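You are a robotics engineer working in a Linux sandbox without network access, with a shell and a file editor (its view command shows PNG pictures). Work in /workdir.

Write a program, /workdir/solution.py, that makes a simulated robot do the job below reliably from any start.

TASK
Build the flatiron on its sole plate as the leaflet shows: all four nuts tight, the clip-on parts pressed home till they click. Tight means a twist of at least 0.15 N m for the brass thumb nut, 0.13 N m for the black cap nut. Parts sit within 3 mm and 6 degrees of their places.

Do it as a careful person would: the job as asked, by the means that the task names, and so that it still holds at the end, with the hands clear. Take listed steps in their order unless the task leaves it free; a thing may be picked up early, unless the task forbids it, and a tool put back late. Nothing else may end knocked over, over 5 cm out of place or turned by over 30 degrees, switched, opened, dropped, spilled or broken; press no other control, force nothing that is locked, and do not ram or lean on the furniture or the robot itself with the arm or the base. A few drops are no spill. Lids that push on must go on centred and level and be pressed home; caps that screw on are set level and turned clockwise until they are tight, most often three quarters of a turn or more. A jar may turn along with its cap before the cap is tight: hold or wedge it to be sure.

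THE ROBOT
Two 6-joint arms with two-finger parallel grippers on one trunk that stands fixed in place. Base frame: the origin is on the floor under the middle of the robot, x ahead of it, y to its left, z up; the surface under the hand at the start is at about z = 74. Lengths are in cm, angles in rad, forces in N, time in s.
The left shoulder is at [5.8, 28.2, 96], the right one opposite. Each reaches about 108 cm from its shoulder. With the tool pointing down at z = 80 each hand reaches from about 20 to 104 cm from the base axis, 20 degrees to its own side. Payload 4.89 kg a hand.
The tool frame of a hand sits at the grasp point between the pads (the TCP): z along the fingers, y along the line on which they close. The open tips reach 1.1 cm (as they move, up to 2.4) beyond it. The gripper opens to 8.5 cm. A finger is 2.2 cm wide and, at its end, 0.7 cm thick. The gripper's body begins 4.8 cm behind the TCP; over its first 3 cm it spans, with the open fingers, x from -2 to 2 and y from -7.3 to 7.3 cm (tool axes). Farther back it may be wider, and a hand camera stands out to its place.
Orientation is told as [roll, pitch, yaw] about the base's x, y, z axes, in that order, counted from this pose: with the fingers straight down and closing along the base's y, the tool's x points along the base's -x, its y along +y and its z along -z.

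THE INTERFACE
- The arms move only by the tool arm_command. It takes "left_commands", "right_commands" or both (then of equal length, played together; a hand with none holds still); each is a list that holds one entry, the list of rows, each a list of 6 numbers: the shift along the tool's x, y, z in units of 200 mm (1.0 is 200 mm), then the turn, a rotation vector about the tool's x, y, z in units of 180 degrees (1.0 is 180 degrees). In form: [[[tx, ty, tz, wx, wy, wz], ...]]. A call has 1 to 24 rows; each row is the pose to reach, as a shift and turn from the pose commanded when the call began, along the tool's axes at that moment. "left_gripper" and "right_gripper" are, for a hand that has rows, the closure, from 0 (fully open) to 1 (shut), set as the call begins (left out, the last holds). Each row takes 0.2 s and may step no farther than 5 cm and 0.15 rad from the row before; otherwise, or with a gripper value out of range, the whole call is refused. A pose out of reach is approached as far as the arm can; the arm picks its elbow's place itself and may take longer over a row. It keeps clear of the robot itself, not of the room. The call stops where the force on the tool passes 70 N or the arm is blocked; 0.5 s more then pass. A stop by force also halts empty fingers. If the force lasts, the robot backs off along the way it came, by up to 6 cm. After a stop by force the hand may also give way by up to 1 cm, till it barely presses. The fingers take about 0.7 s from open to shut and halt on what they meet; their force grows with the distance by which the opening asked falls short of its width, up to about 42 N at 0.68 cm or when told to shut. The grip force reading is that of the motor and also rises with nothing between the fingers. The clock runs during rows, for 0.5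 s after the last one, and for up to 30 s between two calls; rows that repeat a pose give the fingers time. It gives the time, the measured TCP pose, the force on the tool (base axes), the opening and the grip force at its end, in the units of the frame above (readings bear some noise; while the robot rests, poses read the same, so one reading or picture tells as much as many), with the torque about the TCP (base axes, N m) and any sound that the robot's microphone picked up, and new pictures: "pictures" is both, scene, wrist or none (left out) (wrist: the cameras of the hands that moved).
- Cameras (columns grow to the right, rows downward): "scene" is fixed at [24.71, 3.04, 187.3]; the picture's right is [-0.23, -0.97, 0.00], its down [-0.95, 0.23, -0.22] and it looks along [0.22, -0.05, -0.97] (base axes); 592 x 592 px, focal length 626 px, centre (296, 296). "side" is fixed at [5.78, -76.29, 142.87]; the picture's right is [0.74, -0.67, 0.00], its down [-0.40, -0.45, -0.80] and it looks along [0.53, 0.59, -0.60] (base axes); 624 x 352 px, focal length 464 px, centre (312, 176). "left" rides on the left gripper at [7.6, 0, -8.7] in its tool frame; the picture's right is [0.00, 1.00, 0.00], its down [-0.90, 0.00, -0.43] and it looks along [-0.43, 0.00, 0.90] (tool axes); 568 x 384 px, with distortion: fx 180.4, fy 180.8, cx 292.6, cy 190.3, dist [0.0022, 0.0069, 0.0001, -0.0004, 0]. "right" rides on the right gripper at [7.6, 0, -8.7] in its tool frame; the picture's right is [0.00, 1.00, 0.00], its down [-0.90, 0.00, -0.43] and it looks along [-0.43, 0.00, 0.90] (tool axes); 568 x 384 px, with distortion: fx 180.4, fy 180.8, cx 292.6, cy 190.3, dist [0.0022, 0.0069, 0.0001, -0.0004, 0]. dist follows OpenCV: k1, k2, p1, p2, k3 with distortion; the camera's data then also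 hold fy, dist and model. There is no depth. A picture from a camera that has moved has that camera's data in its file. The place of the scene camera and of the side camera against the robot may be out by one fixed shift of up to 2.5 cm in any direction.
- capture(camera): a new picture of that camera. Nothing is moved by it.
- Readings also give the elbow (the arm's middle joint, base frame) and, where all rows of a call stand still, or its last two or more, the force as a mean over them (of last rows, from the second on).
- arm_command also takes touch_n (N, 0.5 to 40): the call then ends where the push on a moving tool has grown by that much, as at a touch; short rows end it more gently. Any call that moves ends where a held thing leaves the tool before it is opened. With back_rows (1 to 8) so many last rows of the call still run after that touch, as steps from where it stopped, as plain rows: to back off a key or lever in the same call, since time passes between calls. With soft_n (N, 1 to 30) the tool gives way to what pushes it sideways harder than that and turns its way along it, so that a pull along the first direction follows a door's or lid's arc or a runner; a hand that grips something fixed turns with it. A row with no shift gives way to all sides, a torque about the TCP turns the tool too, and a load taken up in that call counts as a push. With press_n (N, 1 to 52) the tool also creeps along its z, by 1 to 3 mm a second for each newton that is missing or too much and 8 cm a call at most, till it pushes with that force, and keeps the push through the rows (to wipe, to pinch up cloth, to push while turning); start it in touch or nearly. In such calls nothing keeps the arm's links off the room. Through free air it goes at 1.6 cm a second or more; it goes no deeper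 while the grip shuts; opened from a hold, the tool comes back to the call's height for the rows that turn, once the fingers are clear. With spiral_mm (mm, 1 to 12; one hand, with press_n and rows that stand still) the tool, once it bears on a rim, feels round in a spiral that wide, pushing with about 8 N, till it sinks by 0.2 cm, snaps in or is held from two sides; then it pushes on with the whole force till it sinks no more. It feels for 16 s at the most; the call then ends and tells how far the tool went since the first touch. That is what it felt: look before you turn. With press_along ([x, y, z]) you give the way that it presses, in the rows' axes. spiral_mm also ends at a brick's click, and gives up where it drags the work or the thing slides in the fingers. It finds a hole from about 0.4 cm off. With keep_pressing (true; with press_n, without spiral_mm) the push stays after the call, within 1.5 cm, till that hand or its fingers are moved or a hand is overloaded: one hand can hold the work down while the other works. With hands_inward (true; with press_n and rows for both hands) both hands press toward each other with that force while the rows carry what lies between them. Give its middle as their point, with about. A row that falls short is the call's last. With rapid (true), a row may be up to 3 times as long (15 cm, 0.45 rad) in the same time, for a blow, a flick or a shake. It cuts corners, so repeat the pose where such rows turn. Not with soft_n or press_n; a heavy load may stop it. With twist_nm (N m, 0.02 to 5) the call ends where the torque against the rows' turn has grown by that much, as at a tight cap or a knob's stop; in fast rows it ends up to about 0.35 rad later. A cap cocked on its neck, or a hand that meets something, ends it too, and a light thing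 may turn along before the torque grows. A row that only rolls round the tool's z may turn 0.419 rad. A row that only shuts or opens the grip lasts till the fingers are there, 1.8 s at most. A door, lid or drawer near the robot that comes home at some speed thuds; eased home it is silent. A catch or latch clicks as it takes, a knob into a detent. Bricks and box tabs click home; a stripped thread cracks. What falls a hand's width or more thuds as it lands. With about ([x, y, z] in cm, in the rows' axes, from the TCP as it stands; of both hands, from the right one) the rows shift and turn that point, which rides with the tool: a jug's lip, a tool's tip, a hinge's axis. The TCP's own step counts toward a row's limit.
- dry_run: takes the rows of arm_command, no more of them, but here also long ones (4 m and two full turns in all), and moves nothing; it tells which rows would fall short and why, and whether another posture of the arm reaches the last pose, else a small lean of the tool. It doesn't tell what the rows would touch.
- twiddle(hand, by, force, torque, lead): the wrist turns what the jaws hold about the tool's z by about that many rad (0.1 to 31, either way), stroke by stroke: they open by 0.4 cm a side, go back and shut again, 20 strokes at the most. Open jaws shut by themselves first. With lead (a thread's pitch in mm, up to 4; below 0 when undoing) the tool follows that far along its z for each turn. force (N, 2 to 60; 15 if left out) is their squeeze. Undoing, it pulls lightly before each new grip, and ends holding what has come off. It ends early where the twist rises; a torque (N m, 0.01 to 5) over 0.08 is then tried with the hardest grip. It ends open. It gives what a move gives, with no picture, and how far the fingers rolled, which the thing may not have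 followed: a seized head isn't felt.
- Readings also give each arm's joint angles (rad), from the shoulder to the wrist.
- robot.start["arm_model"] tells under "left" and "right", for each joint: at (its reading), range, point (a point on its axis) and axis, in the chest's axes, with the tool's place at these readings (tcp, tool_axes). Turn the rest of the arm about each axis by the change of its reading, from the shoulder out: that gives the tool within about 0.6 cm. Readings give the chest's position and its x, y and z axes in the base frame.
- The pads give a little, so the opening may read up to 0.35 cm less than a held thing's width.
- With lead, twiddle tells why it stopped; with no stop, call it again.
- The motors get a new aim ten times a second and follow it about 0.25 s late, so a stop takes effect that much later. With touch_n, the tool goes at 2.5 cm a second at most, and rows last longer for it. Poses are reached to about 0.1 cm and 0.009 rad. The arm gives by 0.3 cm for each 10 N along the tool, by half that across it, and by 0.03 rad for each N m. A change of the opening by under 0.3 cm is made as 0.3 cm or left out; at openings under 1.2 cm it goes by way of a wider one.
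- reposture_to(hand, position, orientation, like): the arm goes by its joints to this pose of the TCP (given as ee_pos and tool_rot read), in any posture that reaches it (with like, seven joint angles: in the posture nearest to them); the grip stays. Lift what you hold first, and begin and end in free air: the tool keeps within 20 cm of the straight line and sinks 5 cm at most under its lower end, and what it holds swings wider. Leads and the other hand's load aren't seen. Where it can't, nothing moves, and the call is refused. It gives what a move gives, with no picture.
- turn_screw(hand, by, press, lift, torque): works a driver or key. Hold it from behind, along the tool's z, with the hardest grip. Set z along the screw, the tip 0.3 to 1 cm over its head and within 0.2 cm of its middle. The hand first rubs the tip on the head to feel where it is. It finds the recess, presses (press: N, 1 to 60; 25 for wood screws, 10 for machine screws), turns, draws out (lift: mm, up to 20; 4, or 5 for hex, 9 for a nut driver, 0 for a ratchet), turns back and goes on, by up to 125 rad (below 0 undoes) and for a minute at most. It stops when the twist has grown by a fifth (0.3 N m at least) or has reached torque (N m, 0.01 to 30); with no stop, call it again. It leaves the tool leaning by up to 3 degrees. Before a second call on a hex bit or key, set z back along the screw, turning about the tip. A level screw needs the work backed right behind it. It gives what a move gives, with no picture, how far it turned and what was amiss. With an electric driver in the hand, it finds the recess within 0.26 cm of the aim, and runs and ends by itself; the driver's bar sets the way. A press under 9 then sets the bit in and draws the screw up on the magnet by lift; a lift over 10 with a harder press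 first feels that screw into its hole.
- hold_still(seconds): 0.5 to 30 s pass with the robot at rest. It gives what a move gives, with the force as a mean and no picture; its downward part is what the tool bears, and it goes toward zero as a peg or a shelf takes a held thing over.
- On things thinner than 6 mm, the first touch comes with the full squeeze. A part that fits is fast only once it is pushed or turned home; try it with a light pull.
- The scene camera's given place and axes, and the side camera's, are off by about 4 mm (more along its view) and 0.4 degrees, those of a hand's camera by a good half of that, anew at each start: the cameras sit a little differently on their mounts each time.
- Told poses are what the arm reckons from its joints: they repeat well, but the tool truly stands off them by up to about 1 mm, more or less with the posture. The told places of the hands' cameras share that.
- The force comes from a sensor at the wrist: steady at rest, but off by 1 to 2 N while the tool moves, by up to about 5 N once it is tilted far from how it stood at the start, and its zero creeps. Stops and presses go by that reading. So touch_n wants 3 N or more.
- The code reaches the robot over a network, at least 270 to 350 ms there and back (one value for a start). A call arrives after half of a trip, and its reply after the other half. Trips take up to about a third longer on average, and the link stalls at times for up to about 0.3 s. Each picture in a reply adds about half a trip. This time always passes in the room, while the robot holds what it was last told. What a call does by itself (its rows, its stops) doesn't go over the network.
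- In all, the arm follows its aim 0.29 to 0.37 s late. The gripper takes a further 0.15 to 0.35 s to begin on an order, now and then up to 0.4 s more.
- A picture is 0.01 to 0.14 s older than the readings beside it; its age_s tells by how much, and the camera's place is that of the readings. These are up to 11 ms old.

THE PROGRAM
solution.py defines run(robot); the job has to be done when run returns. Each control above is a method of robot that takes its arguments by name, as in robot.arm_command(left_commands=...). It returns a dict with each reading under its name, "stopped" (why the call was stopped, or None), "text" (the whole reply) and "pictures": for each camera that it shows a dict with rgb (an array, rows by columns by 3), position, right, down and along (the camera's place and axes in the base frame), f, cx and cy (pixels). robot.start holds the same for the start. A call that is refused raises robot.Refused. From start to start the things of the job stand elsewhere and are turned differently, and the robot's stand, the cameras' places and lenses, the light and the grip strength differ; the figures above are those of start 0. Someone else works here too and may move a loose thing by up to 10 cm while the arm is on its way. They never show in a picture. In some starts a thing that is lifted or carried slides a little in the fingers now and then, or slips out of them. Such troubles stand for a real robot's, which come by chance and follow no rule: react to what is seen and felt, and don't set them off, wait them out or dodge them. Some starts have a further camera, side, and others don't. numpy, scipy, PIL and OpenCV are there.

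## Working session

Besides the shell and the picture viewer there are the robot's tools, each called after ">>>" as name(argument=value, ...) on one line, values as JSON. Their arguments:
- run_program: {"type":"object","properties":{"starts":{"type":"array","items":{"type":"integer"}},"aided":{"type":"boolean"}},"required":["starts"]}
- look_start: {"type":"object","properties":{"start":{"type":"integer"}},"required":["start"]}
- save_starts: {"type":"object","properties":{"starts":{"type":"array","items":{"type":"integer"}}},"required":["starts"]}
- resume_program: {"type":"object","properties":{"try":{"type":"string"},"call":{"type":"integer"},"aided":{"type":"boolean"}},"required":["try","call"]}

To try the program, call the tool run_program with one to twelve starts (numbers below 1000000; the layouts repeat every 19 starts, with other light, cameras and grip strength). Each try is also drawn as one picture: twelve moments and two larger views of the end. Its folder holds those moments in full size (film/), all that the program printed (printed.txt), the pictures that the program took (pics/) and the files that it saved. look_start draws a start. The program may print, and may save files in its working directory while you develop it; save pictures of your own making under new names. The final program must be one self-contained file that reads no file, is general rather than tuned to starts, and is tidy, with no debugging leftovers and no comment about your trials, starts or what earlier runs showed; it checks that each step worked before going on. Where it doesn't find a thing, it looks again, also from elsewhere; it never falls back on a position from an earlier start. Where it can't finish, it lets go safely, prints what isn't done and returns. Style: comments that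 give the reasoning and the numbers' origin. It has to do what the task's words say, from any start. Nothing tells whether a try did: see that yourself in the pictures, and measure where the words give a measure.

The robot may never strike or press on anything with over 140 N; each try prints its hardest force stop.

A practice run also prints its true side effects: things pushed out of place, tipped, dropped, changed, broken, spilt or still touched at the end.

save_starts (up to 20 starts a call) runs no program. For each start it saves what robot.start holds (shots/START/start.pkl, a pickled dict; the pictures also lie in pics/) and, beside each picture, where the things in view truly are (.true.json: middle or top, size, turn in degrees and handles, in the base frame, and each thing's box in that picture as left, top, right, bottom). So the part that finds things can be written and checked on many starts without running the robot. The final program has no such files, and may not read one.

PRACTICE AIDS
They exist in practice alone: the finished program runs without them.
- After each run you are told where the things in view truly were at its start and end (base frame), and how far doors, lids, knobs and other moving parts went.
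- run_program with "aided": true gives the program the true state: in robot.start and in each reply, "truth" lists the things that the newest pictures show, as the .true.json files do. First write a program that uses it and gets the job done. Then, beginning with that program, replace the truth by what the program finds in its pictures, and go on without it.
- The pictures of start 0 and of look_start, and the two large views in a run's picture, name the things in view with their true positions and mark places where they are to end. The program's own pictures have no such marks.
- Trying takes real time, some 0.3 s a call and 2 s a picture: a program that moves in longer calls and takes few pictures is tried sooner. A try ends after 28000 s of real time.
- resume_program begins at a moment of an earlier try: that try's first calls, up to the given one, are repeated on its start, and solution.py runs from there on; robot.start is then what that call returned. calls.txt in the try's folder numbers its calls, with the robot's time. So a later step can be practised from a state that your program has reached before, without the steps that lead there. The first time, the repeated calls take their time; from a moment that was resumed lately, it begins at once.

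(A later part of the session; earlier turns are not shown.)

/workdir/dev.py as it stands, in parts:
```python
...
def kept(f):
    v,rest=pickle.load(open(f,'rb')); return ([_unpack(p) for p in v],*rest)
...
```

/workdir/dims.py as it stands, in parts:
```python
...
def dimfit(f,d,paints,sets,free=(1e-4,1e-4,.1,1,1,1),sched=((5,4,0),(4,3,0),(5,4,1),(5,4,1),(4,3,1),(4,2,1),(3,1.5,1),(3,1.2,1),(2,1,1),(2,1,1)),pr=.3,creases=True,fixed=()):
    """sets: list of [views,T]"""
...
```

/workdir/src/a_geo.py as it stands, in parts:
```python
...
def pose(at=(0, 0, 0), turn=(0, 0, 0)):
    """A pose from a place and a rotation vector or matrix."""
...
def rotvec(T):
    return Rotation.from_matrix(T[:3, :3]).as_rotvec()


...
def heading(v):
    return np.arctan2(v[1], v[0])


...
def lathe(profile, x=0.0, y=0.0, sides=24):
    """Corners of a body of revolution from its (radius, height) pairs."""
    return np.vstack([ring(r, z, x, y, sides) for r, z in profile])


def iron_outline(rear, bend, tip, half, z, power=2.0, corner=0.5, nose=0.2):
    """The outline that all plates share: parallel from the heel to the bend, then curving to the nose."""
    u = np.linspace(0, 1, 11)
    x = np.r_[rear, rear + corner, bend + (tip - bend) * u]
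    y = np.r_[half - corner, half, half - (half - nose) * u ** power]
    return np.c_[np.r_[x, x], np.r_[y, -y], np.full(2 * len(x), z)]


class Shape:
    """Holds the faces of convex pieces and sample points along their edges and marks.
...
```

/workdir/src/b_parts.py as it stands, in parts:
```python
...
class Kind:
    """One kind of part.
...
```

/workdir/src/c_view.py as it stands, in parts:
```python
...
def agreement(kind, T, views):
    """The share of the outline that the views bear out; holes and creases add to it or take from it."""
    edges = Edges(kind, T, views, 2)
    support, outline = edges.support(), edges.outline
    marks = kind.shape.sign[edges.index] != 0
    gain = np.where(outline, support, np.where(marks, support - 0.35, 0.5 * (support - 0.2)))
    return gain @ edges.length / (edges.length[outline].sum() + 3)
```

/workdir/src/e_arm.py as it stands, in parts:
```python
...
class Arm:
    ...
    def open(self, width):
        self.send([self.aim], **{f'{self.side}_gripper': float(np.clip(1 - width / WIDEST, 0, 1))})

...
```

```bash
cd /workdir && cat src/d_find.py
```

```text
# ----------------------------------------------------------------------------
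# Finding parts: silhouettes on a chart of colour likeness first, then edges
# ----------------------------------------------------------------------------

class Thing:
    """A part where it was last seen."""

    def __init__(self, kind, T, score=1.0):
        self.kind, self.T, self.score = kind, T, score

    @property
    def centre(self):
        return carry(self.T, self.kind.shape.middle)

    @property
    def cloud(self):
        return carry(self.T, self.kind.shape.cloud)

    @property
    def screen(self):
        return self.kind.shape, self.T


class Ground:
    """The heights of what a part may rest on, in cells of 0.25 cm."""

    def __init__(self, board, things=()):
        self.board = board
        self.heights = np.full((480, 640), TABLE_TOP, np.float32)
        pieces = [carry(board, p) for p in BOARD.shape.pieces + FITTINGS.pieces]
        for points in pieces:
            outline = cv2.convexHull(self.cells(points)[:, ::-1].astype(np.int32))
            cv2.fillConvexPoly(self.heights, outline, float(points[:, 2].max()))
        self.heights[:4 * 18] = 81  # the beam that bears the robot's arms
        if things:
            cloud = np.vstack([thing.cloud for thing in things])
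            np.maximum.at(self.heights, tuple(self.cells(cloud).T), cloud[:, 2])
            self.heights = cv2.morphologyEx(self.heights, cv2.MORPH_CLOSE, np.ones((3, 3)))
        self.widened = {0: self.heights}

    def cells(self, points):
        return np.clip(np.rint(points[..., :2] * 4 + (0, 320)).astype(int), 0, (479, 639))

    def under(self, points, margin=0):
        """The greatest height within a margin of each point."""
        if margin not in self.widened:
            disc = cv2.getStructuringElement(cv2.MORPH_ELLIPSE, (int(8 * margin) + 1,) * 2)
            self.widened[margin] = cv2.dilate(self.heights, disc)
        cells = self.cells(points)
        return self.widened[margin][cells[..., 0], cells[..., 1]]

    def overlap(self, points, margin=0):
        """How far the points would have to be lifted to be clear; below 0 if they are."""
        return (self.under(points, margin) - points[:, 2]).max()

    def settle(self, shape, T, tips=(0.05, 0.1, 0.17, 0.25, 0.35, 0.48, 0.6)):
        """The pose in which the part comes to rest here: tipped whichever way lets its weight sink lowest."""
        turns = [(0, 0, 0)] + [(t * np.cos(a), t * np.sin(a), 0) for t in tips for a in np.arange(12) * PI / 6]
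        turns = Rotation.from_rotvec(turns).as_matrix()
        centre = carry(T, shape.centroid)
        points = carry(T, shape.points[::len(shape.points) // 250 + 1]) - centre
        points = points @ turns.transpose(0, 2, 1) + centre
        lifts = (self.under(points) - points[..., 2]).max(1)
        best = np.argmin(lifts + 0.1 * np.arccos(np.minimum(turns[:, 2, 2], 1)))
        return pose(centre + lifts[best] * EZ, turns[best]) @ pose(-centre) @ T


def chart_step(kind):
    return 0.4 if kind.large else 0.2


@functools.cache
def silhouettes(kind, rest):
    """For each heading of a part lying in that way: its turn, and per paint a kernel that weighs the
    silhouette against a rim about it."""
    shape, step, lying = kind.shape, chart_step(kind), kind.rests[rest]
    half = int(shape.radius / step) + 5
    standing = abs(lying[2, 2]) > 0.5
    count = 36 if kind.large else 24 if shape.radius > 1.5 else 12
    if standing:
        count = 1 if kind.spin == 0 or kind is DIAL else count // kind.spin
    found = []
    for k in range(count):
        turn = turned(z=k * 2 * PI / count / (max(kind.spin, 1) if standing else 1)) @ lying
        owner = np.zeros((8 * half + 4,) * 2, np.uint8)
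        pieces = [carry(turn, points - shape.middle) for points in shape.pieces]
        for n in np.argsort([points[:, 2].max() for points in pieces]):
            cells = 4 * (pieces[n][:, 1::-1] / step + half) + 1.5
            cv2.fillConvexPoly(owner, cv2.convexHull(np.rint(cells).astype(np.int32)), min(int(n) + 1, len(kind.paints)))
        masks = [cv2.resize(np.float32(owner == n + 1), (2 * half + 1,) * 2, interpolation=cv2.INTER_AREA)
                 for n in range(len(kind.paints))]
        kernels = []
        for mask in masks:
            rim = cv2.dilate(mask, cv2.getStructuringElement(cv2.MORPH_ELLIPSE, (7, 7))) - mask
            kernels.append((mask / mask.sum() - rim / rim.sum()) / len(masks))
        found.append((turn, kernels))
    return found


def standing_out(view, paint, board):
    """The likeness to a paint, less what the bare board or the table round it has anyway."""
    like = view.likeness(paint)
    grid = np.mgrid[-19.5:20:1.5, -46.5:47:1.5, 0:1].reshape(3, -1).T
    beyond = np.maximum(np.abs(grid[:, 0]) - 17, np.abs(grid[:, 1]) - 43)
    levels = []
    for points in (grid[beyond < 0], grid[beyond > 1.5]):
        points = carry(board, points)
        points = points[view.sees(points)]
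        levels.append(np.median(lookup(like, view.project(points))) if len(points) > 5 else 0)
    off_board = view.uncovered([(BOARD.shape, board)], grown=1)
    return like - np.float32(levels[0] + (levels[1] - levels[0]) * off_board)


class Charts:
    """Lays the views' likeness to a kind's paints out flat, at the height of its top, and matches silhouettes."""

    def __init__(self, kind, views, board, known):
        self.kind, self.views = kind, views
        self.free = [np.pad(view.uncovered(known)[1:-1, 1:-1], 1) for view in views]
        self.images = [[standing_out(view, paint, board) for paint in kind.paints] for view in views]

    def matches(self, rest, centre, half):
        """The cells about a centre, and one by one each silhouette's turn and its match at those cells."""
        kind, step = self.kind, chart_step(self.kind)
        border = len(silhouettes(kind, rest)[0][1][0]) // 2
        ticks = [c + step * np.arange(-n, n + 1) for c, n in zip(centre, np.int32(np.divide(half, step)) + border)]
        z = BOARD_TOP + max(np.ptp(carry(kind.rests[rest], kind.shape.corners)[:, 2]), 1.4) - 0.4
        cells = np.stack(np.meshgrid(*ticks, z, indexing='ij'), -1)[:, :, 0]
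        total, weight = np.zeros((len(kind.paints), *cells.shape[:2]), np.float32), np.zeros(cells.shape[:2], np.float32)
        for view, free, images in zip(self.views, self.free, self.images):
            # Steep views count most, as they depend least on the height.
            height = view.eye[2] - z
            near = tuple(slice(*np.searchsorted(t, (e - 1.2 * height, e + 1.2 * height))) for t, e in zip(ticks, view.eye))
            uv = view.project(cells[near])
            seen = lookup(free, uv) * (height ** 2 / np.square(cells[near] - view.eye).sum(-1)) ** 2
            total[:, *near] += [seen * lookup(image, uv) for image in images]
            weight[near] += seen
        charts = total / np.maximum(weight, 0.25)
        inner = (slice(border, -border),) * 2
        return cells[inner], ((turn, sum(cv2.filter2D(c, -1, k) for c, k in zip(charts, kernels))[inner])
                              for turn, kernels in silhouettes(kind, rest))

    def peaks(self, centre, half, count):
        """The places where some silhouette matches best, each with how well."""
        best = 0
        for rest in range(len(self.kind.rests)):
            cells, matches = self.matches(rest, centre, half)
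            best = functools.reduce(np.maximum, (match for _, match in matches), best)
        places = []
        while len(places) < count and best.max() > 0.06:
            place = cells[np.unravel_index(best.argmax(), best.shape)][:2]
            places.append((place, best.max()))
            best[norm(cells[..., :2] - place, axis=2) < min(self.kind.shape.radius + 0.6, 4)] = 0
        return places


def nearest_views(views, point, count=3):
    showing = [view for view in views if view.sees(point[None], 10)[0]] or views
    return sorted(showing, key=lambda view: norm(view.eye - point))[:count]


def about_middle(kind, T, turn):
    return T @ pose(kind.shape.middle) @ turn @ pose(-kind.shape.middle)


def dial_turned(T, views):
    """The dial's pose turned so that its dots lie on the white ones seen, and how clearly they show."""
    angles = np.arange(180) * PI / 90
    circle = carry(T, np.c_[1.25 * np.cos(angles), 1.25 * np.sin(angles), np.full(180, 1.3)])
    if not any((view.eye - circle[0]) @ T[:3, 2] > 0 for view in views):
        return T, 0.0
    light = sum(lookup(view.tones[..., 0], view.project(circle)) * view.sees(circle) for view in views) / len(views)
    dots = sum(np.abs(wrapped(angles + 0.56 * k)) < (0.1 + k / 60) / 1.25 for k in range(10))
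    match = [np.roll(dots - dots.mean(), k) @ light / dots.sum() for k in range(180)]
    return T @ turned(z=angles[np.argmax(match)]), max(match)


def identify(charts, place, ground, known):
    """The part's best pose near a place. One view gives no height, so then it keeps to the ground."""
    kind, views = charts.kind, nearest_views(charts.views, np.r_[place, SOLE_TOP])
    stereo = len(views) > 1
    starts = []
    for rest in range(len(kind.rests)):
        cells, matches = charts.matches(rest, place, (1.7, 1.7) if kind.large else (0.7, 0.7))
        # The silhouette of a squat part says little about its heading, so all are tried.
        for turn, match in sorted(matches, key=lambda m: -m[1].max())[:4 if kind.shape.radius > 1.3 else 12]:
            T = pose(cells[np.unravel_index(match.argmax(), match.shape)]) @ turn @ pose(-kind.shape.middle)
            starts.append(ground.settle(kind.shape, T))
            if gap(T, starts[-1])[1] > 0.15:
                starts.append(ground.settle(kind.shape, T, tips=()))
    tall = [(shape, T) for shape, T in known if 5 < shape.radius < 12 and norm(T[:2, 3] - place) < 18]
    views = [view.behind(tall) for view in views]
    slack = FREE if stereo else (0.05, 0.05, 0.5, 1, 1, 0.01)
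    slid = sorted((slide(kind, T, views, 0.8 if kind.large else 0.5) for T in starts), key=lambda s: -s[1])

    def best_of(poses, reaches):
        poses = [fit(kind, T, views, slack, reaches) for T in poses]
        return max((Thing(kind, T, agreement(kind, T, views)) for T in poses), key=lambda thing: thing.score)

    T = best_of([T for T, _ in slid[:6]], (5, 3, 2)).T
    # Turned over, a part may have much the same silhouette: only holes, screws or dots tell.
    twins = [T, about_middle(kind, T, UPSIDE_DOWN)] if kind.two_faced else [T]
    if kind is DIAL:
        top, clear = max((dial_turned(T, views) for T in twins), key=lambda found: found[1])
        twins = [top] if clear > 0.1 else [min(twins, key=lambda T: T[2, 2])]
    return best_of(twins, (3, 2))


def locate(kind, views, centre, half, ground, known, count=3):
    """Candidates for a part within half (x, y) of a centre, best first. Known things are left out."""
    decoys = [(DECOYS[kind], ground.board)] if kind in DECOYS else []
    charts = Charts(kind, views, ground.board, known + decoys)
    places = charts.peaks(centre, half, count)
    found = [(identify(charts, place, ground, known), match) for k, (place, match) in enumerate(places)
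             if match > 0.45 * places[0][1] or k < count - 2]
    return [thing for thing, match in sorted(found, key=lambda f: -f[0].score * f[1] ** 0.5)]


def find_all(kinds, views, centre, half, ground, known):
    """One thing for each entry of kinds, as far as they show.

    Large parts go first, and clear cases before doubtful ones; what is found no longer counts for
    the rest, so that no nut is found in the dial and no terminal block in the handle.
    """
    things, known = [], list(known)
    for large, least in itertools.product((True, False), (0.6, 0.25)):
        for kind in dict.fromkeys(kinds):
            wanted = kinds.count(kind) - sum(thing.kind is kind for thing in things)
            if kind.large == large and wanted:
                for thing in locate(kind, views, centre, half, ground, known, wanted + 3)[:wanted]:
                    if thing.score > least:
                        things.append(thing)
                        known.append(thing.screen)
    return things


def find_sheet(views, images, corner, across, up, xs, ys):
    """The place and heading at which a flat rectangle's rim is brightest inside against outside, or None."""
    size = norm(across), norm(up)
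    u, v = np.mgrid[-1.5:size[0] + 2:1.5, -1.5:size[1] + 2:1.5].reshape(2, -1) - 0.01
    depth = np.minimum(np.minimum(u, size[0] - u), np.minimum(v, size[1] - v))
    points = corner + np.outer(u, unit(across)) + np.outer(v, unit(up))
    bands = points[(depth > 0.7) & (depth < 3)][::3], points[depth < -0.7][::3]
    places = np.stack(np.meshgrid(xs, ys, 0), -1).reshape(-1, 1, 3)
    free = [np.pad(view.uncovered([], 9)[1:-1, 1:-1], 1) for view in views]
    layers = [np.dstack([image * mask, mask]) for image, mask in zip(images, free)]

    def brightness(points):
        total = sum(lookup(layer, view.project(points)) for view, layer in zip(views, layers))
        return (total[..., 0] / np.maximum(total[..., 1], 1)).mean(1)

    best, found = 0.1, None
    for yaw in np.arange(-0.24, 0.25, 0.06):
        inside, outside = (brightness(places + carry(turned(z=yaw), band)) for band in bands)
        match = inside - outside
        if match.max() > best:
            best, found = match.max(), pose(places[match.argmax(), 0], (0, 0, yaw))
    return found


def find_board(views):
    images = [view.likeness('wood') for view in views]
    T = find_sheet(views, images, np.array([-17, -43, BOARD_TOP]), 34 * EX, 86 * EY, range(40, 85), range(-30, 31, 2))
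    return None if T is None else fit(BOARD, shifted(T, BOARD_TOP * EZ), views, LEVEL, (8, 5, 3, 2))


def find_leaflet(views, board):
    """The leaflet is the patch of thin dark lines behind the board. Unseen, it is taken to stand close by."""
    images = []
    for view in views:
        lines = cv2.morphologyEx(view.tones[..., 0].copy(), cv2.MORPH_BLACKHAT, np.ones((5, 5)))
        lines *= view.uncovered([(BOARD.shape, shifted(board, (2.5, 0, 0)))], 9)
        images.append(cv2.morphologyEx(np.minimum(lines / 0.15, 1) ** 2, cv2.MORPH_CLOSE, np.ones((15, 15))))
    T = find_sheet(views, images, np.array([0.4, -20.5, TABLE_TOP + 0.8]), 41 * EY, np.array([12.7, 0, 25]),
                   board[0, 3] + np.arange(17, 36), board[1, 3] + np.arange(-30, 31, 2))
    return shifted(board, (20, 0, TABLE_TOP - BOARD_TOP)) if T is None else shifted(T, TABLE_TOP * EZ)
```

```bash
cd /workdir && cat src/e_arm.py src/f_bench.py dev.py solution.py
```

```text
# ----------------------------------------------------------------------------
# The arms
# ----------------------------------------------------------------------------

class Trouble(Exception):
    """Something did not go as planned; the step may be tried again."""


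DOWN = np.diag([-1.0, 1, -1, 1])  # the tool with its fingers straight down, closing along y
WIDEST = 8.5


def tip(width):
    """How far the finger tips reach beyond the TCP. They swing on links of 5.67 cm (fitted to touches)."""
    return np.sqrt(5.67 ** 2 - (width / 2 - 0.55) ** 2) - 3.23


@functools.cache
def fingers(width):
    """Pad, finger and linkage of both sides at an opening, in the tool's frame."""
    h, end = width / 2, tip(width)
    link = ((h, end - 3.9), (h + 1.35, end - 3.9), (h + 3.3, end - 4.6), (max(h + 3.3, 6), -9), (0.4, -9), (0.4, -4.8))
    side = [box((-1.1, 1.1), (h, h + 0.7), (end - 0.8, end)),
            box((-1.1, 1.1), (h, h + 1.35), (end - 3.9, end - 0.75)),
            np.array([(x, y, z) for y, z in link for x in (-1.9, 1.9)])]
    return Shape(side + [points * (1, -1, 1) for points in side])


# Palm, body, camera, the bracket opposite it and the wrist, each with about half a centimetre to spare.
HAND = Shape([box((-2.3, 2.3), (-4.2, 4.2), (-10, -4.6)), lathe([(4.3, -9.5), (4.3, -18)], sides=12),
              box((3, 10.4), (-3, 3), (-13, -7.8)), box((-6.1, -3), (-2.4, 2.4), (-13.4, -7.9)),
              lathe([(5, -17), (8, -25), (8, -36)], sides=12)])


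@functools.cache
def gripper_cloud(width):
    cloud = fingers(width).cloud
    return np.vstack([cloud[cloud[:, 2] > -4], cloud[::5], HAND.corners, HAND.cloud[::12]])


def camera_pose(picture):
    axes = np.c_[picture['right'], picture['down'], picture['along']]
    return pose(picture['position'], Rotation.from_matrix(axes).as_matrix())


class Chain:
    """The kinematics of one arm, to choose among poses before moving."""

    REAL = [0, 1, 3, 4, 5, 6]  # the third of the seven joints that are told does not move

    def __init__(self, model, chest):
        self.home = np.array(model['at'])[self.REAL]
        self.lowest, self.highest = np.array(model['range'])[self.REAL].T
        self.points = np.array(model['point'])[self.REAL] + chest
        self.axes = unit(np.array(model['axis'])[self.REAL])
        self.tool = pose(np.add(model['tcp'], chest), Rotation.from_matrix(np.transpose(model['tool_axes'])).as_matrix())

    def forward(self, joints):
        """The tool's pose, and each joint's axis and a point on it."""
        R, t, axes, points = np.eye(3), np.zeros(3), [], []
        for angle, axis, point in zip(joints - self.home, self.axes, self.points):
            axes.append(R @ axis)
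            points.append(R @ point + t)
            R = R @ cv2.Rodrigues(angle * axis)[0]
            t = points[-1] - R @ point
        return pose(t, R) @ self.tool, np.array(axes), np.array(points)

    def solve(self, goal, spare=0.15):
        """Joint angles for a pose, in the posture that the arm starts in, or None if that is near a limit."""
        joints = self.home.copy()
        for _ in range(30):
            T, axes, points = self.forward(joints)
            miss = np.r_[goal[:3, 3] - T[:3, 3], 30 * np.cross(T[:3, 2], goal[:3, 2])]
            if norm(miss) < 0.02:
                break
            swing = axes - np.outer(axes @ T[:3, 2], T[:3, 2])
            J = np.c_[np.cross(axes, T[:3, 3] - points), 30 * swing].T[:, :5]
            step = np.linalg.solve(J.T @ J + np.eye(5), J.T @ miss)
            joints[:5] += step / max(1, np.abs(step).max() / 0.4)
        else:
            return None
        joints[5] = wrapped(joints[5] + np.sign(axes[5] @ T[:3, 2]) * heading(T[:3, :3].T @ goal[:3, 0]))
        within = (joints > self.lowest + spare) & (joints < self.highest - spare)
        # With the elbow or the wrist nearly straight, small moves of the tool need large ones of the joints.
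        return joints if within.all() and joints[2] > 0.35 and np.sin(joints[4]) > 0.4 else None


class Arm:
    def __init__(self, robot, side):
        self.robot, self.side = robot, side
        self.sign = 1 if side == 'left' else -1
        self.chain = Chain(robot.start['arm_model'][side], robot.start['chest position'])
        self.read(robot.start)
        self.aim = self.tool
        self.mount = inv(self.tool) @ camera_pose(robot.start['pictures'][side])
        self.held = None  # a Thing whose pose is given in the tool's frame

    def read(self, reply):
        self.reply = reply
        turn = Rotation.from_euler('xyz', reply[f'{self.side}_tool_rot']).as_matrix()
        self.tool = pose(reply[f'{self.side}_ee_pos'], turn) @ DOWN
        self.width = reply[f'{self.side}_gripper_width']
        self.force = np.array(reply[f'{self.side}_wrist_force'])

    def call(self, control, **arguments):
        try:
            self.read(getattr(self.robot, control)(**arguments))
        except self.robot.Refused as refusal:
            raise Trouble(f'{control} was refused: {refusal}') from refusal
        self.aim = self.tool

    def rows(self, poses):
        return {f'{self.side}_commands': [[[*(D[:3, 3] / 20), *(rotvec(D) / PI)] for D in inv(self.aim) @ poses]]}

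    def send(self, poses, **options):
        """One call. The aim is carried on, as the reading lags it by the drives' play, unless the call cut it short."""
        self.call('arm_command', **self.rows(poses), **options)
        if not self.reply['stopped'] and 'press_n' not in options:
            self.aim = poses[-1]

    def follow(self, poses, **options):
        """Goes through poses in free air."""
        while poses:
            # A call takes 24 rows, and its rotation vectors must stay well below half a turn.
            count = next((k + 1 for k, T in enumerate(poses[:24]) if gap(self.aim, T)[1] > 1.7), 24)
            self.send(poses[:count], **options)
            poses = poses[count:]
            if self.reply['stopped']:
                raise Trouble(f'the {self.side} arm was stopped: {self.reply["stopped"]}')
        if gap(self.tool, self.aim)[0] > 1.5:
            self.aim = self.tool
            raise Trouble(f'the {self.side} arm fell short')

    @staticmethod
    def line(A, B, step=4.0):
        distance, angle = gap(A, B)
        count = int(max(distance / step, angle / 0.12)) + 1
        return [between(A, B, (k + 1) / count) for k in range(count)]

    def move(self, goal, step=4.0):
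        self.follow(self.line(self.aim, goal, step) + [goal])

    def touch(self, goal, force=4.0):
        """Goes slowly toward a pose; tells whether it met something on the way."""
        self.send(self.line(self.aim, goal, 2.0), touch_n=force)
        return bool(self.reply['stopped'])

    def open(self, width):
        self.send([self.aim], **{f'{self.side}_gripper': float(np.clip(1 - width / WIDEST, 0, 1))})

    @property
    def cloud(self):
        """Points on the hand and on what it holds."""
        return np.vstack([gripper_cloud(round(self.width * 5) / 5)] + ([self.held.cloud] if self.held else []))

    def sweep(self, goal):
        """Poses on a straight line to the goal, turning as the joints would, so that no limit is crossed."""
        start, end = self.chain.solve(self.aim, -0.1), self.chain.solve(goal, 0.03)
        if end is None:
            raise Trouble(f'a pose is out of the {self.side} arm\'s reach')
        if start is None:
            start = np.array(self.reply[f'{self.side}_joint angles'])[Chain.REAL]
        count = int(gap(self.aim, goal)[0] / 4 + np.abs(end - start).sum() / 0.06) + 2
        return [pose((1 - s) * self.aim[:3, 3] + s * goal[:3, 3], self.chain.forward(start + s * (end - start))[0][:3, :3])
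                for s in np.linspace(0, 1, count)[:-1]] + [goal]

    def travel(self, goal, ground):
        """Straight up as far as needed to pass over everything, across, and straight down to the goal."""
        path = self.sweep(goal)
        cloud = self.cloud[::4]
        top = max(T[2, 3] + ground.overlap(carry(T, cloud), 2.0) for T in path) + 1.5
        heights = np.linspace(max(top, self.aim[2, 3]), max(top, goal[2, 3]), len(path))
        path = [shifted(T, (z - T[2, 3]) * EZ) for T, z in zip(path, heights)]
        # Rows may be 5 cm and 0.15 rad long, three times that when rapid, which is for an empty hand.
        limits = np.array((4.8, 0.125) if self.held else (10, 0.36))
        across = path[:1]
        for T, following in zip(path[1:], path[2:]):
            if (gap(across[-1], following) > limits).any():
                across.append(T)
        # The arm follows late and would cut the corners, so it dwells on them.
        up = self.line(self.aim, path[0]) + [path[0]] if top > self.aim[2, 3] + 0.1 else []
        down = [path[-1]] + self.line(path[-1], goal) if top > goal[2, 3] + 0.1 else []
        self.follow(up + across[1:] + [path[-1]] + down + [goal], rapid=not self.held)

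    def look(self):
        """A picture from the hand, once it has come to rest."""
        self.send([self.aim], pictures='wrist')
        screens = [(fingers(round(self.width * 5) / 5), self.tool)]
        view = View(self.reply['pictures'][self.side], self.tool @ self.mount, screens)
        view.tool = self.tool
        return view

    def facing(self, point, turn, distance, aside=0.0, ahead=0.0):
        """The tool's pose from which a point shows that far off, in the middle of what the fingers leave free."""
        return pose(point) @ turn @ pose(-self.mount[:3, 3] - distance * np.array([-0.12 - ahead, aside, 1]))


# ----------------------------------------------------------------------------
# What is known of the bench
# ----------------------------------------------------------------------------

def calibrate(arm, thing, views):
    """Fits the camera's mount and a thing's pose together; the told mount is off by a few mm."""
    stiffness = np.diag(1 / np.square([0.1] * 3 + [1] * 3 + [0.01] * 3 + [0.3] * 3))
    T, moved = thing.T, np.zeros(12)
    for reach, width in ((8, 6), (8, 5), (6, 4), (5, 3), (4, 2), (3, 1.5), (3, 1.2), (3, 1.2)):
        H, g = stiffness.copy(), -stiffness @ moved
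        for view in views:
            view.camera = view.tool @ arm.mount
            edges = Edges(thing.kind, T, [view], reach)
            offset, clear = edges.nearest(width)
            weight = clear * edges.length * trust(offset, width) / width
            J = np.c_[edges.motion(T[:3, 3], np.eye(3)), -edges.motion(view.eye, view.camera[:3, :3])]
            H += J.T @ (J * weight[:, None])
            g += J.T @ (weight * offset)
        step = np.linalg.solve(H, g)
        T = nudged(T, T[:3, 3], np.eye(3), step[:6])
        arm.mount = arm.mount @ pose(step[9:], step[6:9])
        moved += step
    for view in views:
        view.camera = view.tool @ arm.mount
    thing.T = T


class Bench:
    def __init__(self, robot):
        self.left, self.right = self.arms = Arm(robot, 'left'), Arm(robot, 'right')
        self.board = self.leaflet = None
        self.built = []  # the sole plate and what is on it
        self.loose = []

    @property
    def iron(self):
        return self.built[0].T

    @property
    def fixed(self):
        return self.built + [Thing(STUDS, self.iron), self.leaflet]

    def ground(self, *without):
        return Ground(self.board, [thing for thing in self.fixed + self.loose if thing not in without])

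    def other(self, arm):
        return self.right if arm is self.left else self.left

    def take_turn(self, arm):
        """Puts the other arm aside, beyond the end of the board."""
        idle = self.other(arm)
        aside = pose((40, 66 * idle.sign, 106)) @ DOWN
        if gap(idle.aim, aside)[0] > 1:
            idle.travel(aside, self.ground())

    def arms_for(self, point):
        """Both arms, the nearer one first."""
        return self.arms if point[1] > self.board[1, 3] else self.arms[::-1]

    def look_from(self, arm, T, ground):
        """A view from this pose, or from as far above it as the things below need; None if out of reach."""
        T = shifted(T, max(0, ground.overlap(carry(T, arm.cloud), 2.0) + 1.6) * EZ)
        if arm.chain.solve(T) is None:
            return None
        arm.travel(T, ground)
        return arm.look()

    def find_board(self):
        """Looks down from 40 cm, where each camera takes in half of the table, and from nearer or farther if need be."""
        views = []
        for x in (66, 48, 80):
            for arm in self.arms:
                arm.move(pose((x, 26 * arm.sign, 114)) @ DOWN)
                views.append(arm.look())
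            if len(views) > 2:
                self.board = find_board(views)
                if self.board is not None:
                    keep('overview', views)  #DEV
                    self.leaflet = Thing(LEAFLET, find_leaflet(views, self.board))
                    self.built = [Thing(SOLE, fit(SOLE, self.board @ SOLE_ON_BOARD, views, LEVEL, (4, 3, 2)))]
                    return
        raise Trouble('the board is not to be seen')

    def calibrate(self, arm):
        """Views the clearest plate on the arm's side with the hand turned and tilted in several ways."""
        self.take_turn(arm)
        ground = self.ground()
        thing = max(self.loose, key=lambda thing: thing.score + (self.arms_for(thing.centre)[0] is arm))
        views = []
        for yaw, roll, pitch, aside in ((0, 0.45, 0, 0), (0, 0, 0.45, 0), (0, -0.45, 0, 0), (-1.4, 0, 0, 0.3),
                                        (-2.4, 0, 0, -0.3), (0, 0, 0, 0), (1.4, 0, 0, -0.3), (2.4, 0, 0, 0.3)):
            turn = turned(z=-yaw * arm.sign) @ DOWN @ turned(roll, pitch)
            views.append(self.look_from(arm, arm.facing(thing.centre, turn, 17, aside), ground))
        views = [view.behind(other.screen for other in self.loose if other is not thing) for view in views if view]
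        keep(f'calib_{arm.side}', views, arm.mount, thing)  #DEV
        mount = arm.mount  #DEV
        calibrate(arm, thing, views)
        log('calibrated', arm.side, thing.kind.name, (inv(mount) @ arm.mount)[:3, 3], rotvec(inv(mount) @ arm.mount), thing.T[:3, 3], rotvec(thing.T), np.array([agreement(thing.kind, thing.T, [v]) for v in views]))  #DEV

    def sweep(self, arm, offset=0.0):
        """Four views from 20 cm up that cover the arm's half of the board and the table round it."""
        self.take_turn(arm)
        ground = self.ground()
        places = [(x + offset, arm.sign * (y - offset), 19) for x, y in ((-5, 12), (13, 12), (13, 34), (-5, 34))]
        views = [self.look_from(arm, self.board @ pose(place) @ DOWN, ground) for place in places]
        return [view for view in views if view]

    def survey(self, kinds, views):
        self.board = fit(BOARD, self.board, views, LEVEL, (6, 4, 2))
        self.loose = find_all(kinds, views, self.board[:2, 3] + (1, 2), (24, 50), Ground(self.board),
                              [thing.screen for thing in self.fixed])
"""dev: load src/*.py into one namespace, with logging helpers"""
import os; os.environ['OMP_NUM_THREADS']=os.environ['OPENBLAS_NUM_THREADS']='1'
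import glob,pickle,sys,time,json,copyreg,traceback
for _f in sorted(glob.glob('/workdir/src/*.py')):
    exec(compile(open(_f).read(),_f,'exec'),globals())
cv2.setNumThreads(1)
np.set_printoptions(precision=3,suppress=True,linewidth=200)
KINDS={k.name:k for k in list(globals().values()) if isinstance(k,Kind)}
def _kind(n): return KINDS[n]
copyreg.pickle(Kind,lambda k:(_kind,(k.name,)))
class Proxy:
    """counts calls, logs them to log.txt"""
    now=None
    def __init__(s,robot): s._r=robot; s.n=0; s.t=0; s.start=robot.start; s.Refused=robot.Refused; Proxy.now=s; s.last=robot.start; s.f=open('log.txt','a',buffering=1)
    def __getattr__(s,name):
        def f(**k):
            r=getattr(s._r,name)(**k); s.n+=1; s.t=r.get('t',s.t); s.last=r
            opts={a:b for a,b in k.items() if not a.endswith('commands') and a not in('rapid','pictures')}
            extra=[l for l in r['text'].split('\n') if not l.startswith(('left_','right_','chest','t:')) and 'joints allow' not in l and 'picture' not in l.lower() and l.strip()]
            if opts or extra or name!='arm_command':
                h='left' if 'left_commands' in k or k.get('hand')=='left' else 'right'
                s.f.write(f"      [{s.n} {s.t:.0f}s] {name} {opts} -> {r.get(h+'_ee_pos')} w={r.get(h+'_gripper_width')} F={r.get(h+'_wrist_force')} M={r.get(h+'_torque')} {' | '.join(extra)}\n")
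            return r
        return f
def log(*a):
    p=Proxy.now; t=' '.join(f'{x:.3f}' if isinstance(x,float) else str(x) for x in a)
    if p: p.f.write(f'[{p.n} {p.t:.0f}s] {t}\n')
    else: print(t)
def _pack(v): return dict(rgb=cv2.imencode('.png',v.rgb.astype(np.uint8))[1],f=v.focal[0],fy=v.focal[1],cx=v.centre[0]+.5,cy=v.centre[1]+.5,dist=v.lens,camera=v.camera,tool=v.tool,w=round(2*v.screens[0][0].pieces[0][:,1].min(),1))
def _unpack(p):
    v=View(dict(p,rgb=cv2.imdecode(p['rgb'],1)),p['camera'],[(fingers(p['w']),p['tool'])]); v.tool=p['tool']; return v
def keep(tag,views,*rest):
    if Proxy.now: pickle.dump(([_pack(v) for v in views],rest),open(f'k{Proxy.now.n:04}_{tag}.pkl'.replace(' ','_'),'wb'))
def kept(f):
    v,rest=pickle.load(open(f,'rb')); return ([_unpack(p) for p in v],*rest)
def overlay(K,T,v,n=300,half=None,gam=.7,dots=True,more=()):
    S=K.shape; c=v.project(carry(T,S.middle))
    h=half or max(12,np.abs(v.project(carry(T,S.corners))-c).max()*1.25); h=min(h,250); s=n/2/h
    A=np.array([[s,0,n/2-s*c[0]],[0,s,n/2-s*c[1]]]); im=cv2.warpAffine(v.rgb[...,::-1].copy(),A,(n,n),flags=cv2.INTER_CUBIC); im=(255*(np.clip(im,0,255)/255.)**gam).astype(np.uint8)
    if dots:
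      for (k,t),col in zip([(K,T),*more],[(255,255,0)]+[(255,0,255)]*9):
        for q in v.project(Edges(k,t,[v],2).points)@A[:,:2].T+A[:,2]: cv2.circle(im,(int(q[0]*16),int(q[1]*16)),12,col,-1,cv2.LINE_AA,4)
    return im
def sheet(ims,cols,out='/workdir/v/a.png'):
    ims=list(ims)+[ims[0]*0]*(-len(ims)%cols); cv2.imwrite(out,np.vstack([np.hstack(ims[i:i+cols]) for i in range(0,len(ims),cols)]))
def guarded(f):
    def run(robot):
        try: f(Proxy(robot))
        except Exception: log('CRASH',traceback.format_exc()); print('crash')
    return run
import sys; sys.path.insert(0,'/workdir')
from dev import *
@guarded
def run(robot):
    b=Bench(robot); b.find_board(); sw={arm:b.sweep(arm) for arm in b.arms}; views=sum(sw.values(),[])
    b.survey([HANDLE,COVER,DECK,INSULATOR,PRESSURE_PLATE,HEATER],views)
    log([(t.kind.name,round(t.score,2)) for t in b.loose])
    for arm in b.arms[::-1]:
        b.calibrate(arm)
        for v in sw[arm]: v.camera=v.tool@arm.mount
        if arm is b.right or robot.start['right_ee_pos'][0]>60:
            g=b.ground(); m=carry(b.iron,SOLE.shape.middle)
            vs=[b.look_from(arm,arm.facing(m,turned(z=y)@DOWN,d,a),g) for y,d,a in((0,15,.5),(0,15,-.5),(1.57,21,.45),(1.57,21,-.45),(-1.57,21,-.45),(-1.57,21,.45))]
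            keep('sole_'+arm.side,[v for v in vs if v],b.iron,b.board)
    keep('survey',views,b.board,b.iron,b.leaflet.T,robot.start['truth'])
```

View /workdir/start0/pics/000_scene.png

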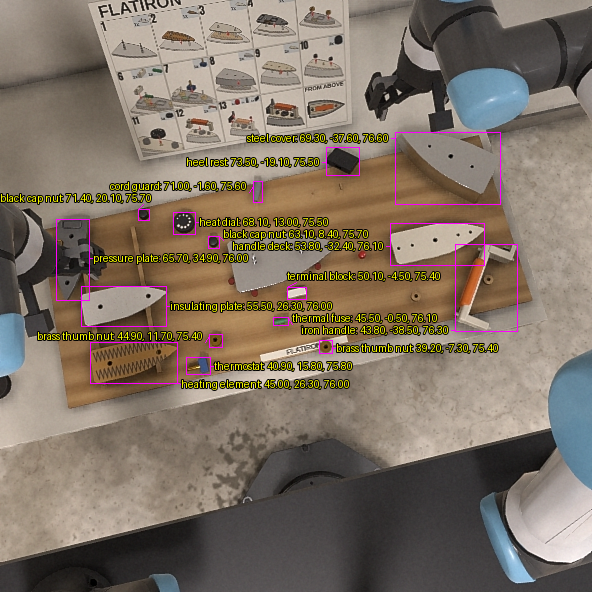

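```bash
cd /workdir && cat t14.py dims.py && ls runs/013_start23 v
```

```text
from dims import *
sets=[];Bs=[]
for f in sorted(glob.glob('runs/013_*/k*sole_*.pkl')):
    views,T,B=kept(f); T[2,3]=SOLE_TOP; T=fit(SOLE,T,views,LEVEL,(8,6,4,3,2))@pose((.4,0,0)); sets.append([views,T]); Bs.append(B)
def f(d):
    o=lambda z: iron_outline(d['rear'],d['bend'],d['tip'],d['half'],z,d['pw'],d['co'],d['no'])*np.array([[1,d['tap'] if i in(0,1,13,14) else 1,1] for i in range(26)])
    return [np.vstack([o(0),o(-.02)])]+[lathe([(r,a),(r,b)],x,sides=12) for x in(-d['s'],d['s']) for r,a,b in((d['r1'],d['z0'],d['z1']),(d['r2'],0.01,d['z3']))],[]
K=dimfit(f,dict(rear=-8.8,bend=-3.5,tip=11.85,half=5,pw=2,co=.5,no=.2,tap=.985,s=4.4,r1=.36,z0=1,z1=2.4,r2=.23,z3=5.2),['steel'],sets,creases=False)
for (v,T),B in zip(sets,Bs): print(T[:3,3],rotvec(T),(inv(B)@T)[:3,3],heading(B[:,0]),agreement(K,T,v))
v,T=sets[1]; sheet([overlay(K,T,x,520) for x in v],3)
from dev import *
def dimfit(f,d,paints,sets,free=(1e-4,1e-4,.1,1,1,1),sched=((5,4,0),(4,3,0),(5,4,1),(5,4,1),(4,3,1),(4,2,1),(3,1.5,1),(3,1.2,1),(2,1,1),(2,1,1)),pr=.3,creases=True,fixed=()):
    """sets: list of [views,T]"""
    d=dict(d); d0=dict(d); keys=[k for k in d if k not in fixed]
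    for reach,width,dims in sched:
        pc,mk=f(d); S=Shape(pc,mk,creases); K=Kind('x',S,paints); a,b,s=S.ends; dP=[]
        for k in keys:
            e=dict(d); e[k]+=1e-3; pc2,mk2=f(e); V=(np.vstack(list(pc2)+[q[0] for q in mk2])-S.vertices)/1e-3; dP.append(V[a]*(1-s)+V[b]*s)
        dP=np.stack(dP,-1); m=len(keys); n=m+6*len(sets); H=np.zeros((n,n)); g=np.zeros(n); rms=[]
        for j,(views,T) in enumerate(sets):
            e=Edges(K,T,views,reach); r,c=e.nearest(width); w=c*e.length*trust(r,width); J=np.zeros((len(r),n)); o=m+6*j
            J[:,o:o+6]=e.motion(T[:3,3],np.eye(3))
            if dims: J[:,:m]=((e.slope@T[:3,:3])[:,None]@dP[e.index])[:,0]
            H+=J.T@(J*w[:,None]); g+=J.T@(w*r); H[range(o,o+6),range(o,o+6)]+=1/np.square(free); rms.append(np.sqrt(w@r**2/w.sum()))
        H[range(m),range(m)]+=1/pr**2; g[:m]+=[(d0[k]-d[k])/pr**2 for k in keys]
        x=np.linalg.solve(H,g)
        for j,k in enumerate(keys): d[k]+=x[j]
        for j,st in enumerate(sets): st[1]=nudged(st[1],st[1][:3,3],np.eye(3),x[m+6*j:m+6*j+6])
    print(' '.join(f'{k}={v:.3f}' for k,v in d.items())); print('rms',np.round(rms,2))
    return Kind('x',Shape(*f(d),creases),paints)
runs/013_start23:
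calls.txt
film
film.png
k0008_overview.pkl
k0043_calib_right.pkl
k0057_sole_right.pkl
k0075_calib_left.pkl
k0075_survey.pkl
log.txt
pics
printed.txt
solution.py

v:
a.png
b.png
c.png
d.png
```

```bash
cd /workdir && cat > t14.py <<'E'
from dims import *
sets=[];Bs=[]
for f in sorted(glob.glob('runs/013_*/k*sole_*.pkl')):
    views,T,B=kept(f); T[2,3]=SOLE_TOP-.1; T=fit(SOLE,T,views,LEVEL,(8,6,4,3,2))@pose((.4,0,0)); sets.append([views,T]); Bs.append(B)
def o(d,z): return iron_outline(d['rear'],d['bend'],d['tip'],d['half'],z,2.05,.5,.2)
def f0(d): return [np.vstack([o(d,0),o(d,-.02)])],[]
K=dimfit(f0,dict(rear=-8.7,bend=-4.0,tip=11.3,half=5),['steel'],sets,creases=False,fixed=('rear',))
# scan stud offset
for dx in np.arange(-.4,.41,.05):
    St=Kind('s',Shape([lathe([(r,a),(r,b)],x+dx,sides=12) for x in(-4.4,4.4) for r,a,b in((.36,.9,2.4),(.225,0.01,5.2))],creases=False),['steel'])
    print(round(dx,2),np.round([agreement(St,T,v) for v,T in sets],2))
for (v,T),B in zip(sets,Bs): print(T[:3,3],rotvec(T),(inv(B)@T)[:3,3],heading(B[:,0]),agreement(K,T,v))
pickle.dump([T for v,T in sets],open('soleT.pkl','wb'))
E
python t14.py
```

```text
rear=-8.700 bend=-3.981 tip=11.306 half=5.012
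rms [0.17 0.22 0.17 0.21 0.18 0.17 0.18]
-0.4 [0.17 0.15 0.16 0.17 0.18 0.16 0.16]
-0.35 [0.17 0.15 0.18 0.17 0.19 0.17 0.16]
-0.3 [0.18 0.15 0.17 0.17 0.2  0.18 0.15]
-0.25 [0.19 0.16 0.17 0.18 0.22 0.18 0.15]
-0.2 [0.19 0.18 0.19 0.2  0.22 0.19 0.18]
-0.15 [0.21 0.2  0.21 0.22 0.24 0.22 0.21]
-0.1 [0.25 0.23 0.24 0.25 0.29 0.26 0.25]
-0.05 [0.3  0.28 0.28 0.3  0.35 0.31 0.29]
-0.0 [0.33 0.33 0.33 0.33 0.38 0.32 0.31]
0.05 [0.3  0.3  0.33 0.3  0.35 0.31 0.3 ]
0.1 [0.26 0.22 0.27 0.24 0.31 0.27 0.25]
0.15 [0.23 0.16 0.22 0.19 0.27 0.23 0.2 ]
0.2 [0.21 0.14 0.19 0.16 0.25 0.21 0.17]
0.25 [0.19 0.13 0.17 0.14 0.23 0.2  0.16]
0.3 [0.18 0.12 0.15 0.13 0.22 0.19 0.15]
0.35 [0.17 0.11 0.15 0.13 0.22 0.18 0.15]
0.4 [0.18 0.12 0.14 0.13 0.22 0.18 0.15]
[ 67.451 -12.674  75.46 ] [ 0.     0.    -1.569] [1.405 0.409 0.591] 0.0018439119593589525 0.8003234287682923
[62.495 -2.662 75.529] [ 0.     0.    -1.568] [1.484 0.895 0.659] -0.005113598457129502 0.7602979125706048
[62.497 -2.665 75.576] [ 0.     0.    -1.568] [1.485 0.892 0.706] -0.005113598457129502 0.8144881964054438
[62.521 -7.747 75.505] [ 0.    -0.    -1.569] [1.437 0.729 0.635] 0.0013140097327306477 0.7816510136146125
[62.491 -7.642 75.606] [-0.    -0.    -1.571] [1.407 0.834 0.736] 0.0013140097327306477 0.8409504617498543
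[52.426  2.326 75.518] [ 0.    -0.    -1.569] [1.591 1.    0.648] -0.0012081163810668902 0.8327792686124621
[67.464 -2.687 75.598] [ 0.    0.   -1.57] [1.266 0.581 0.728] 0.005042657420470062 0.7952613817723899
```

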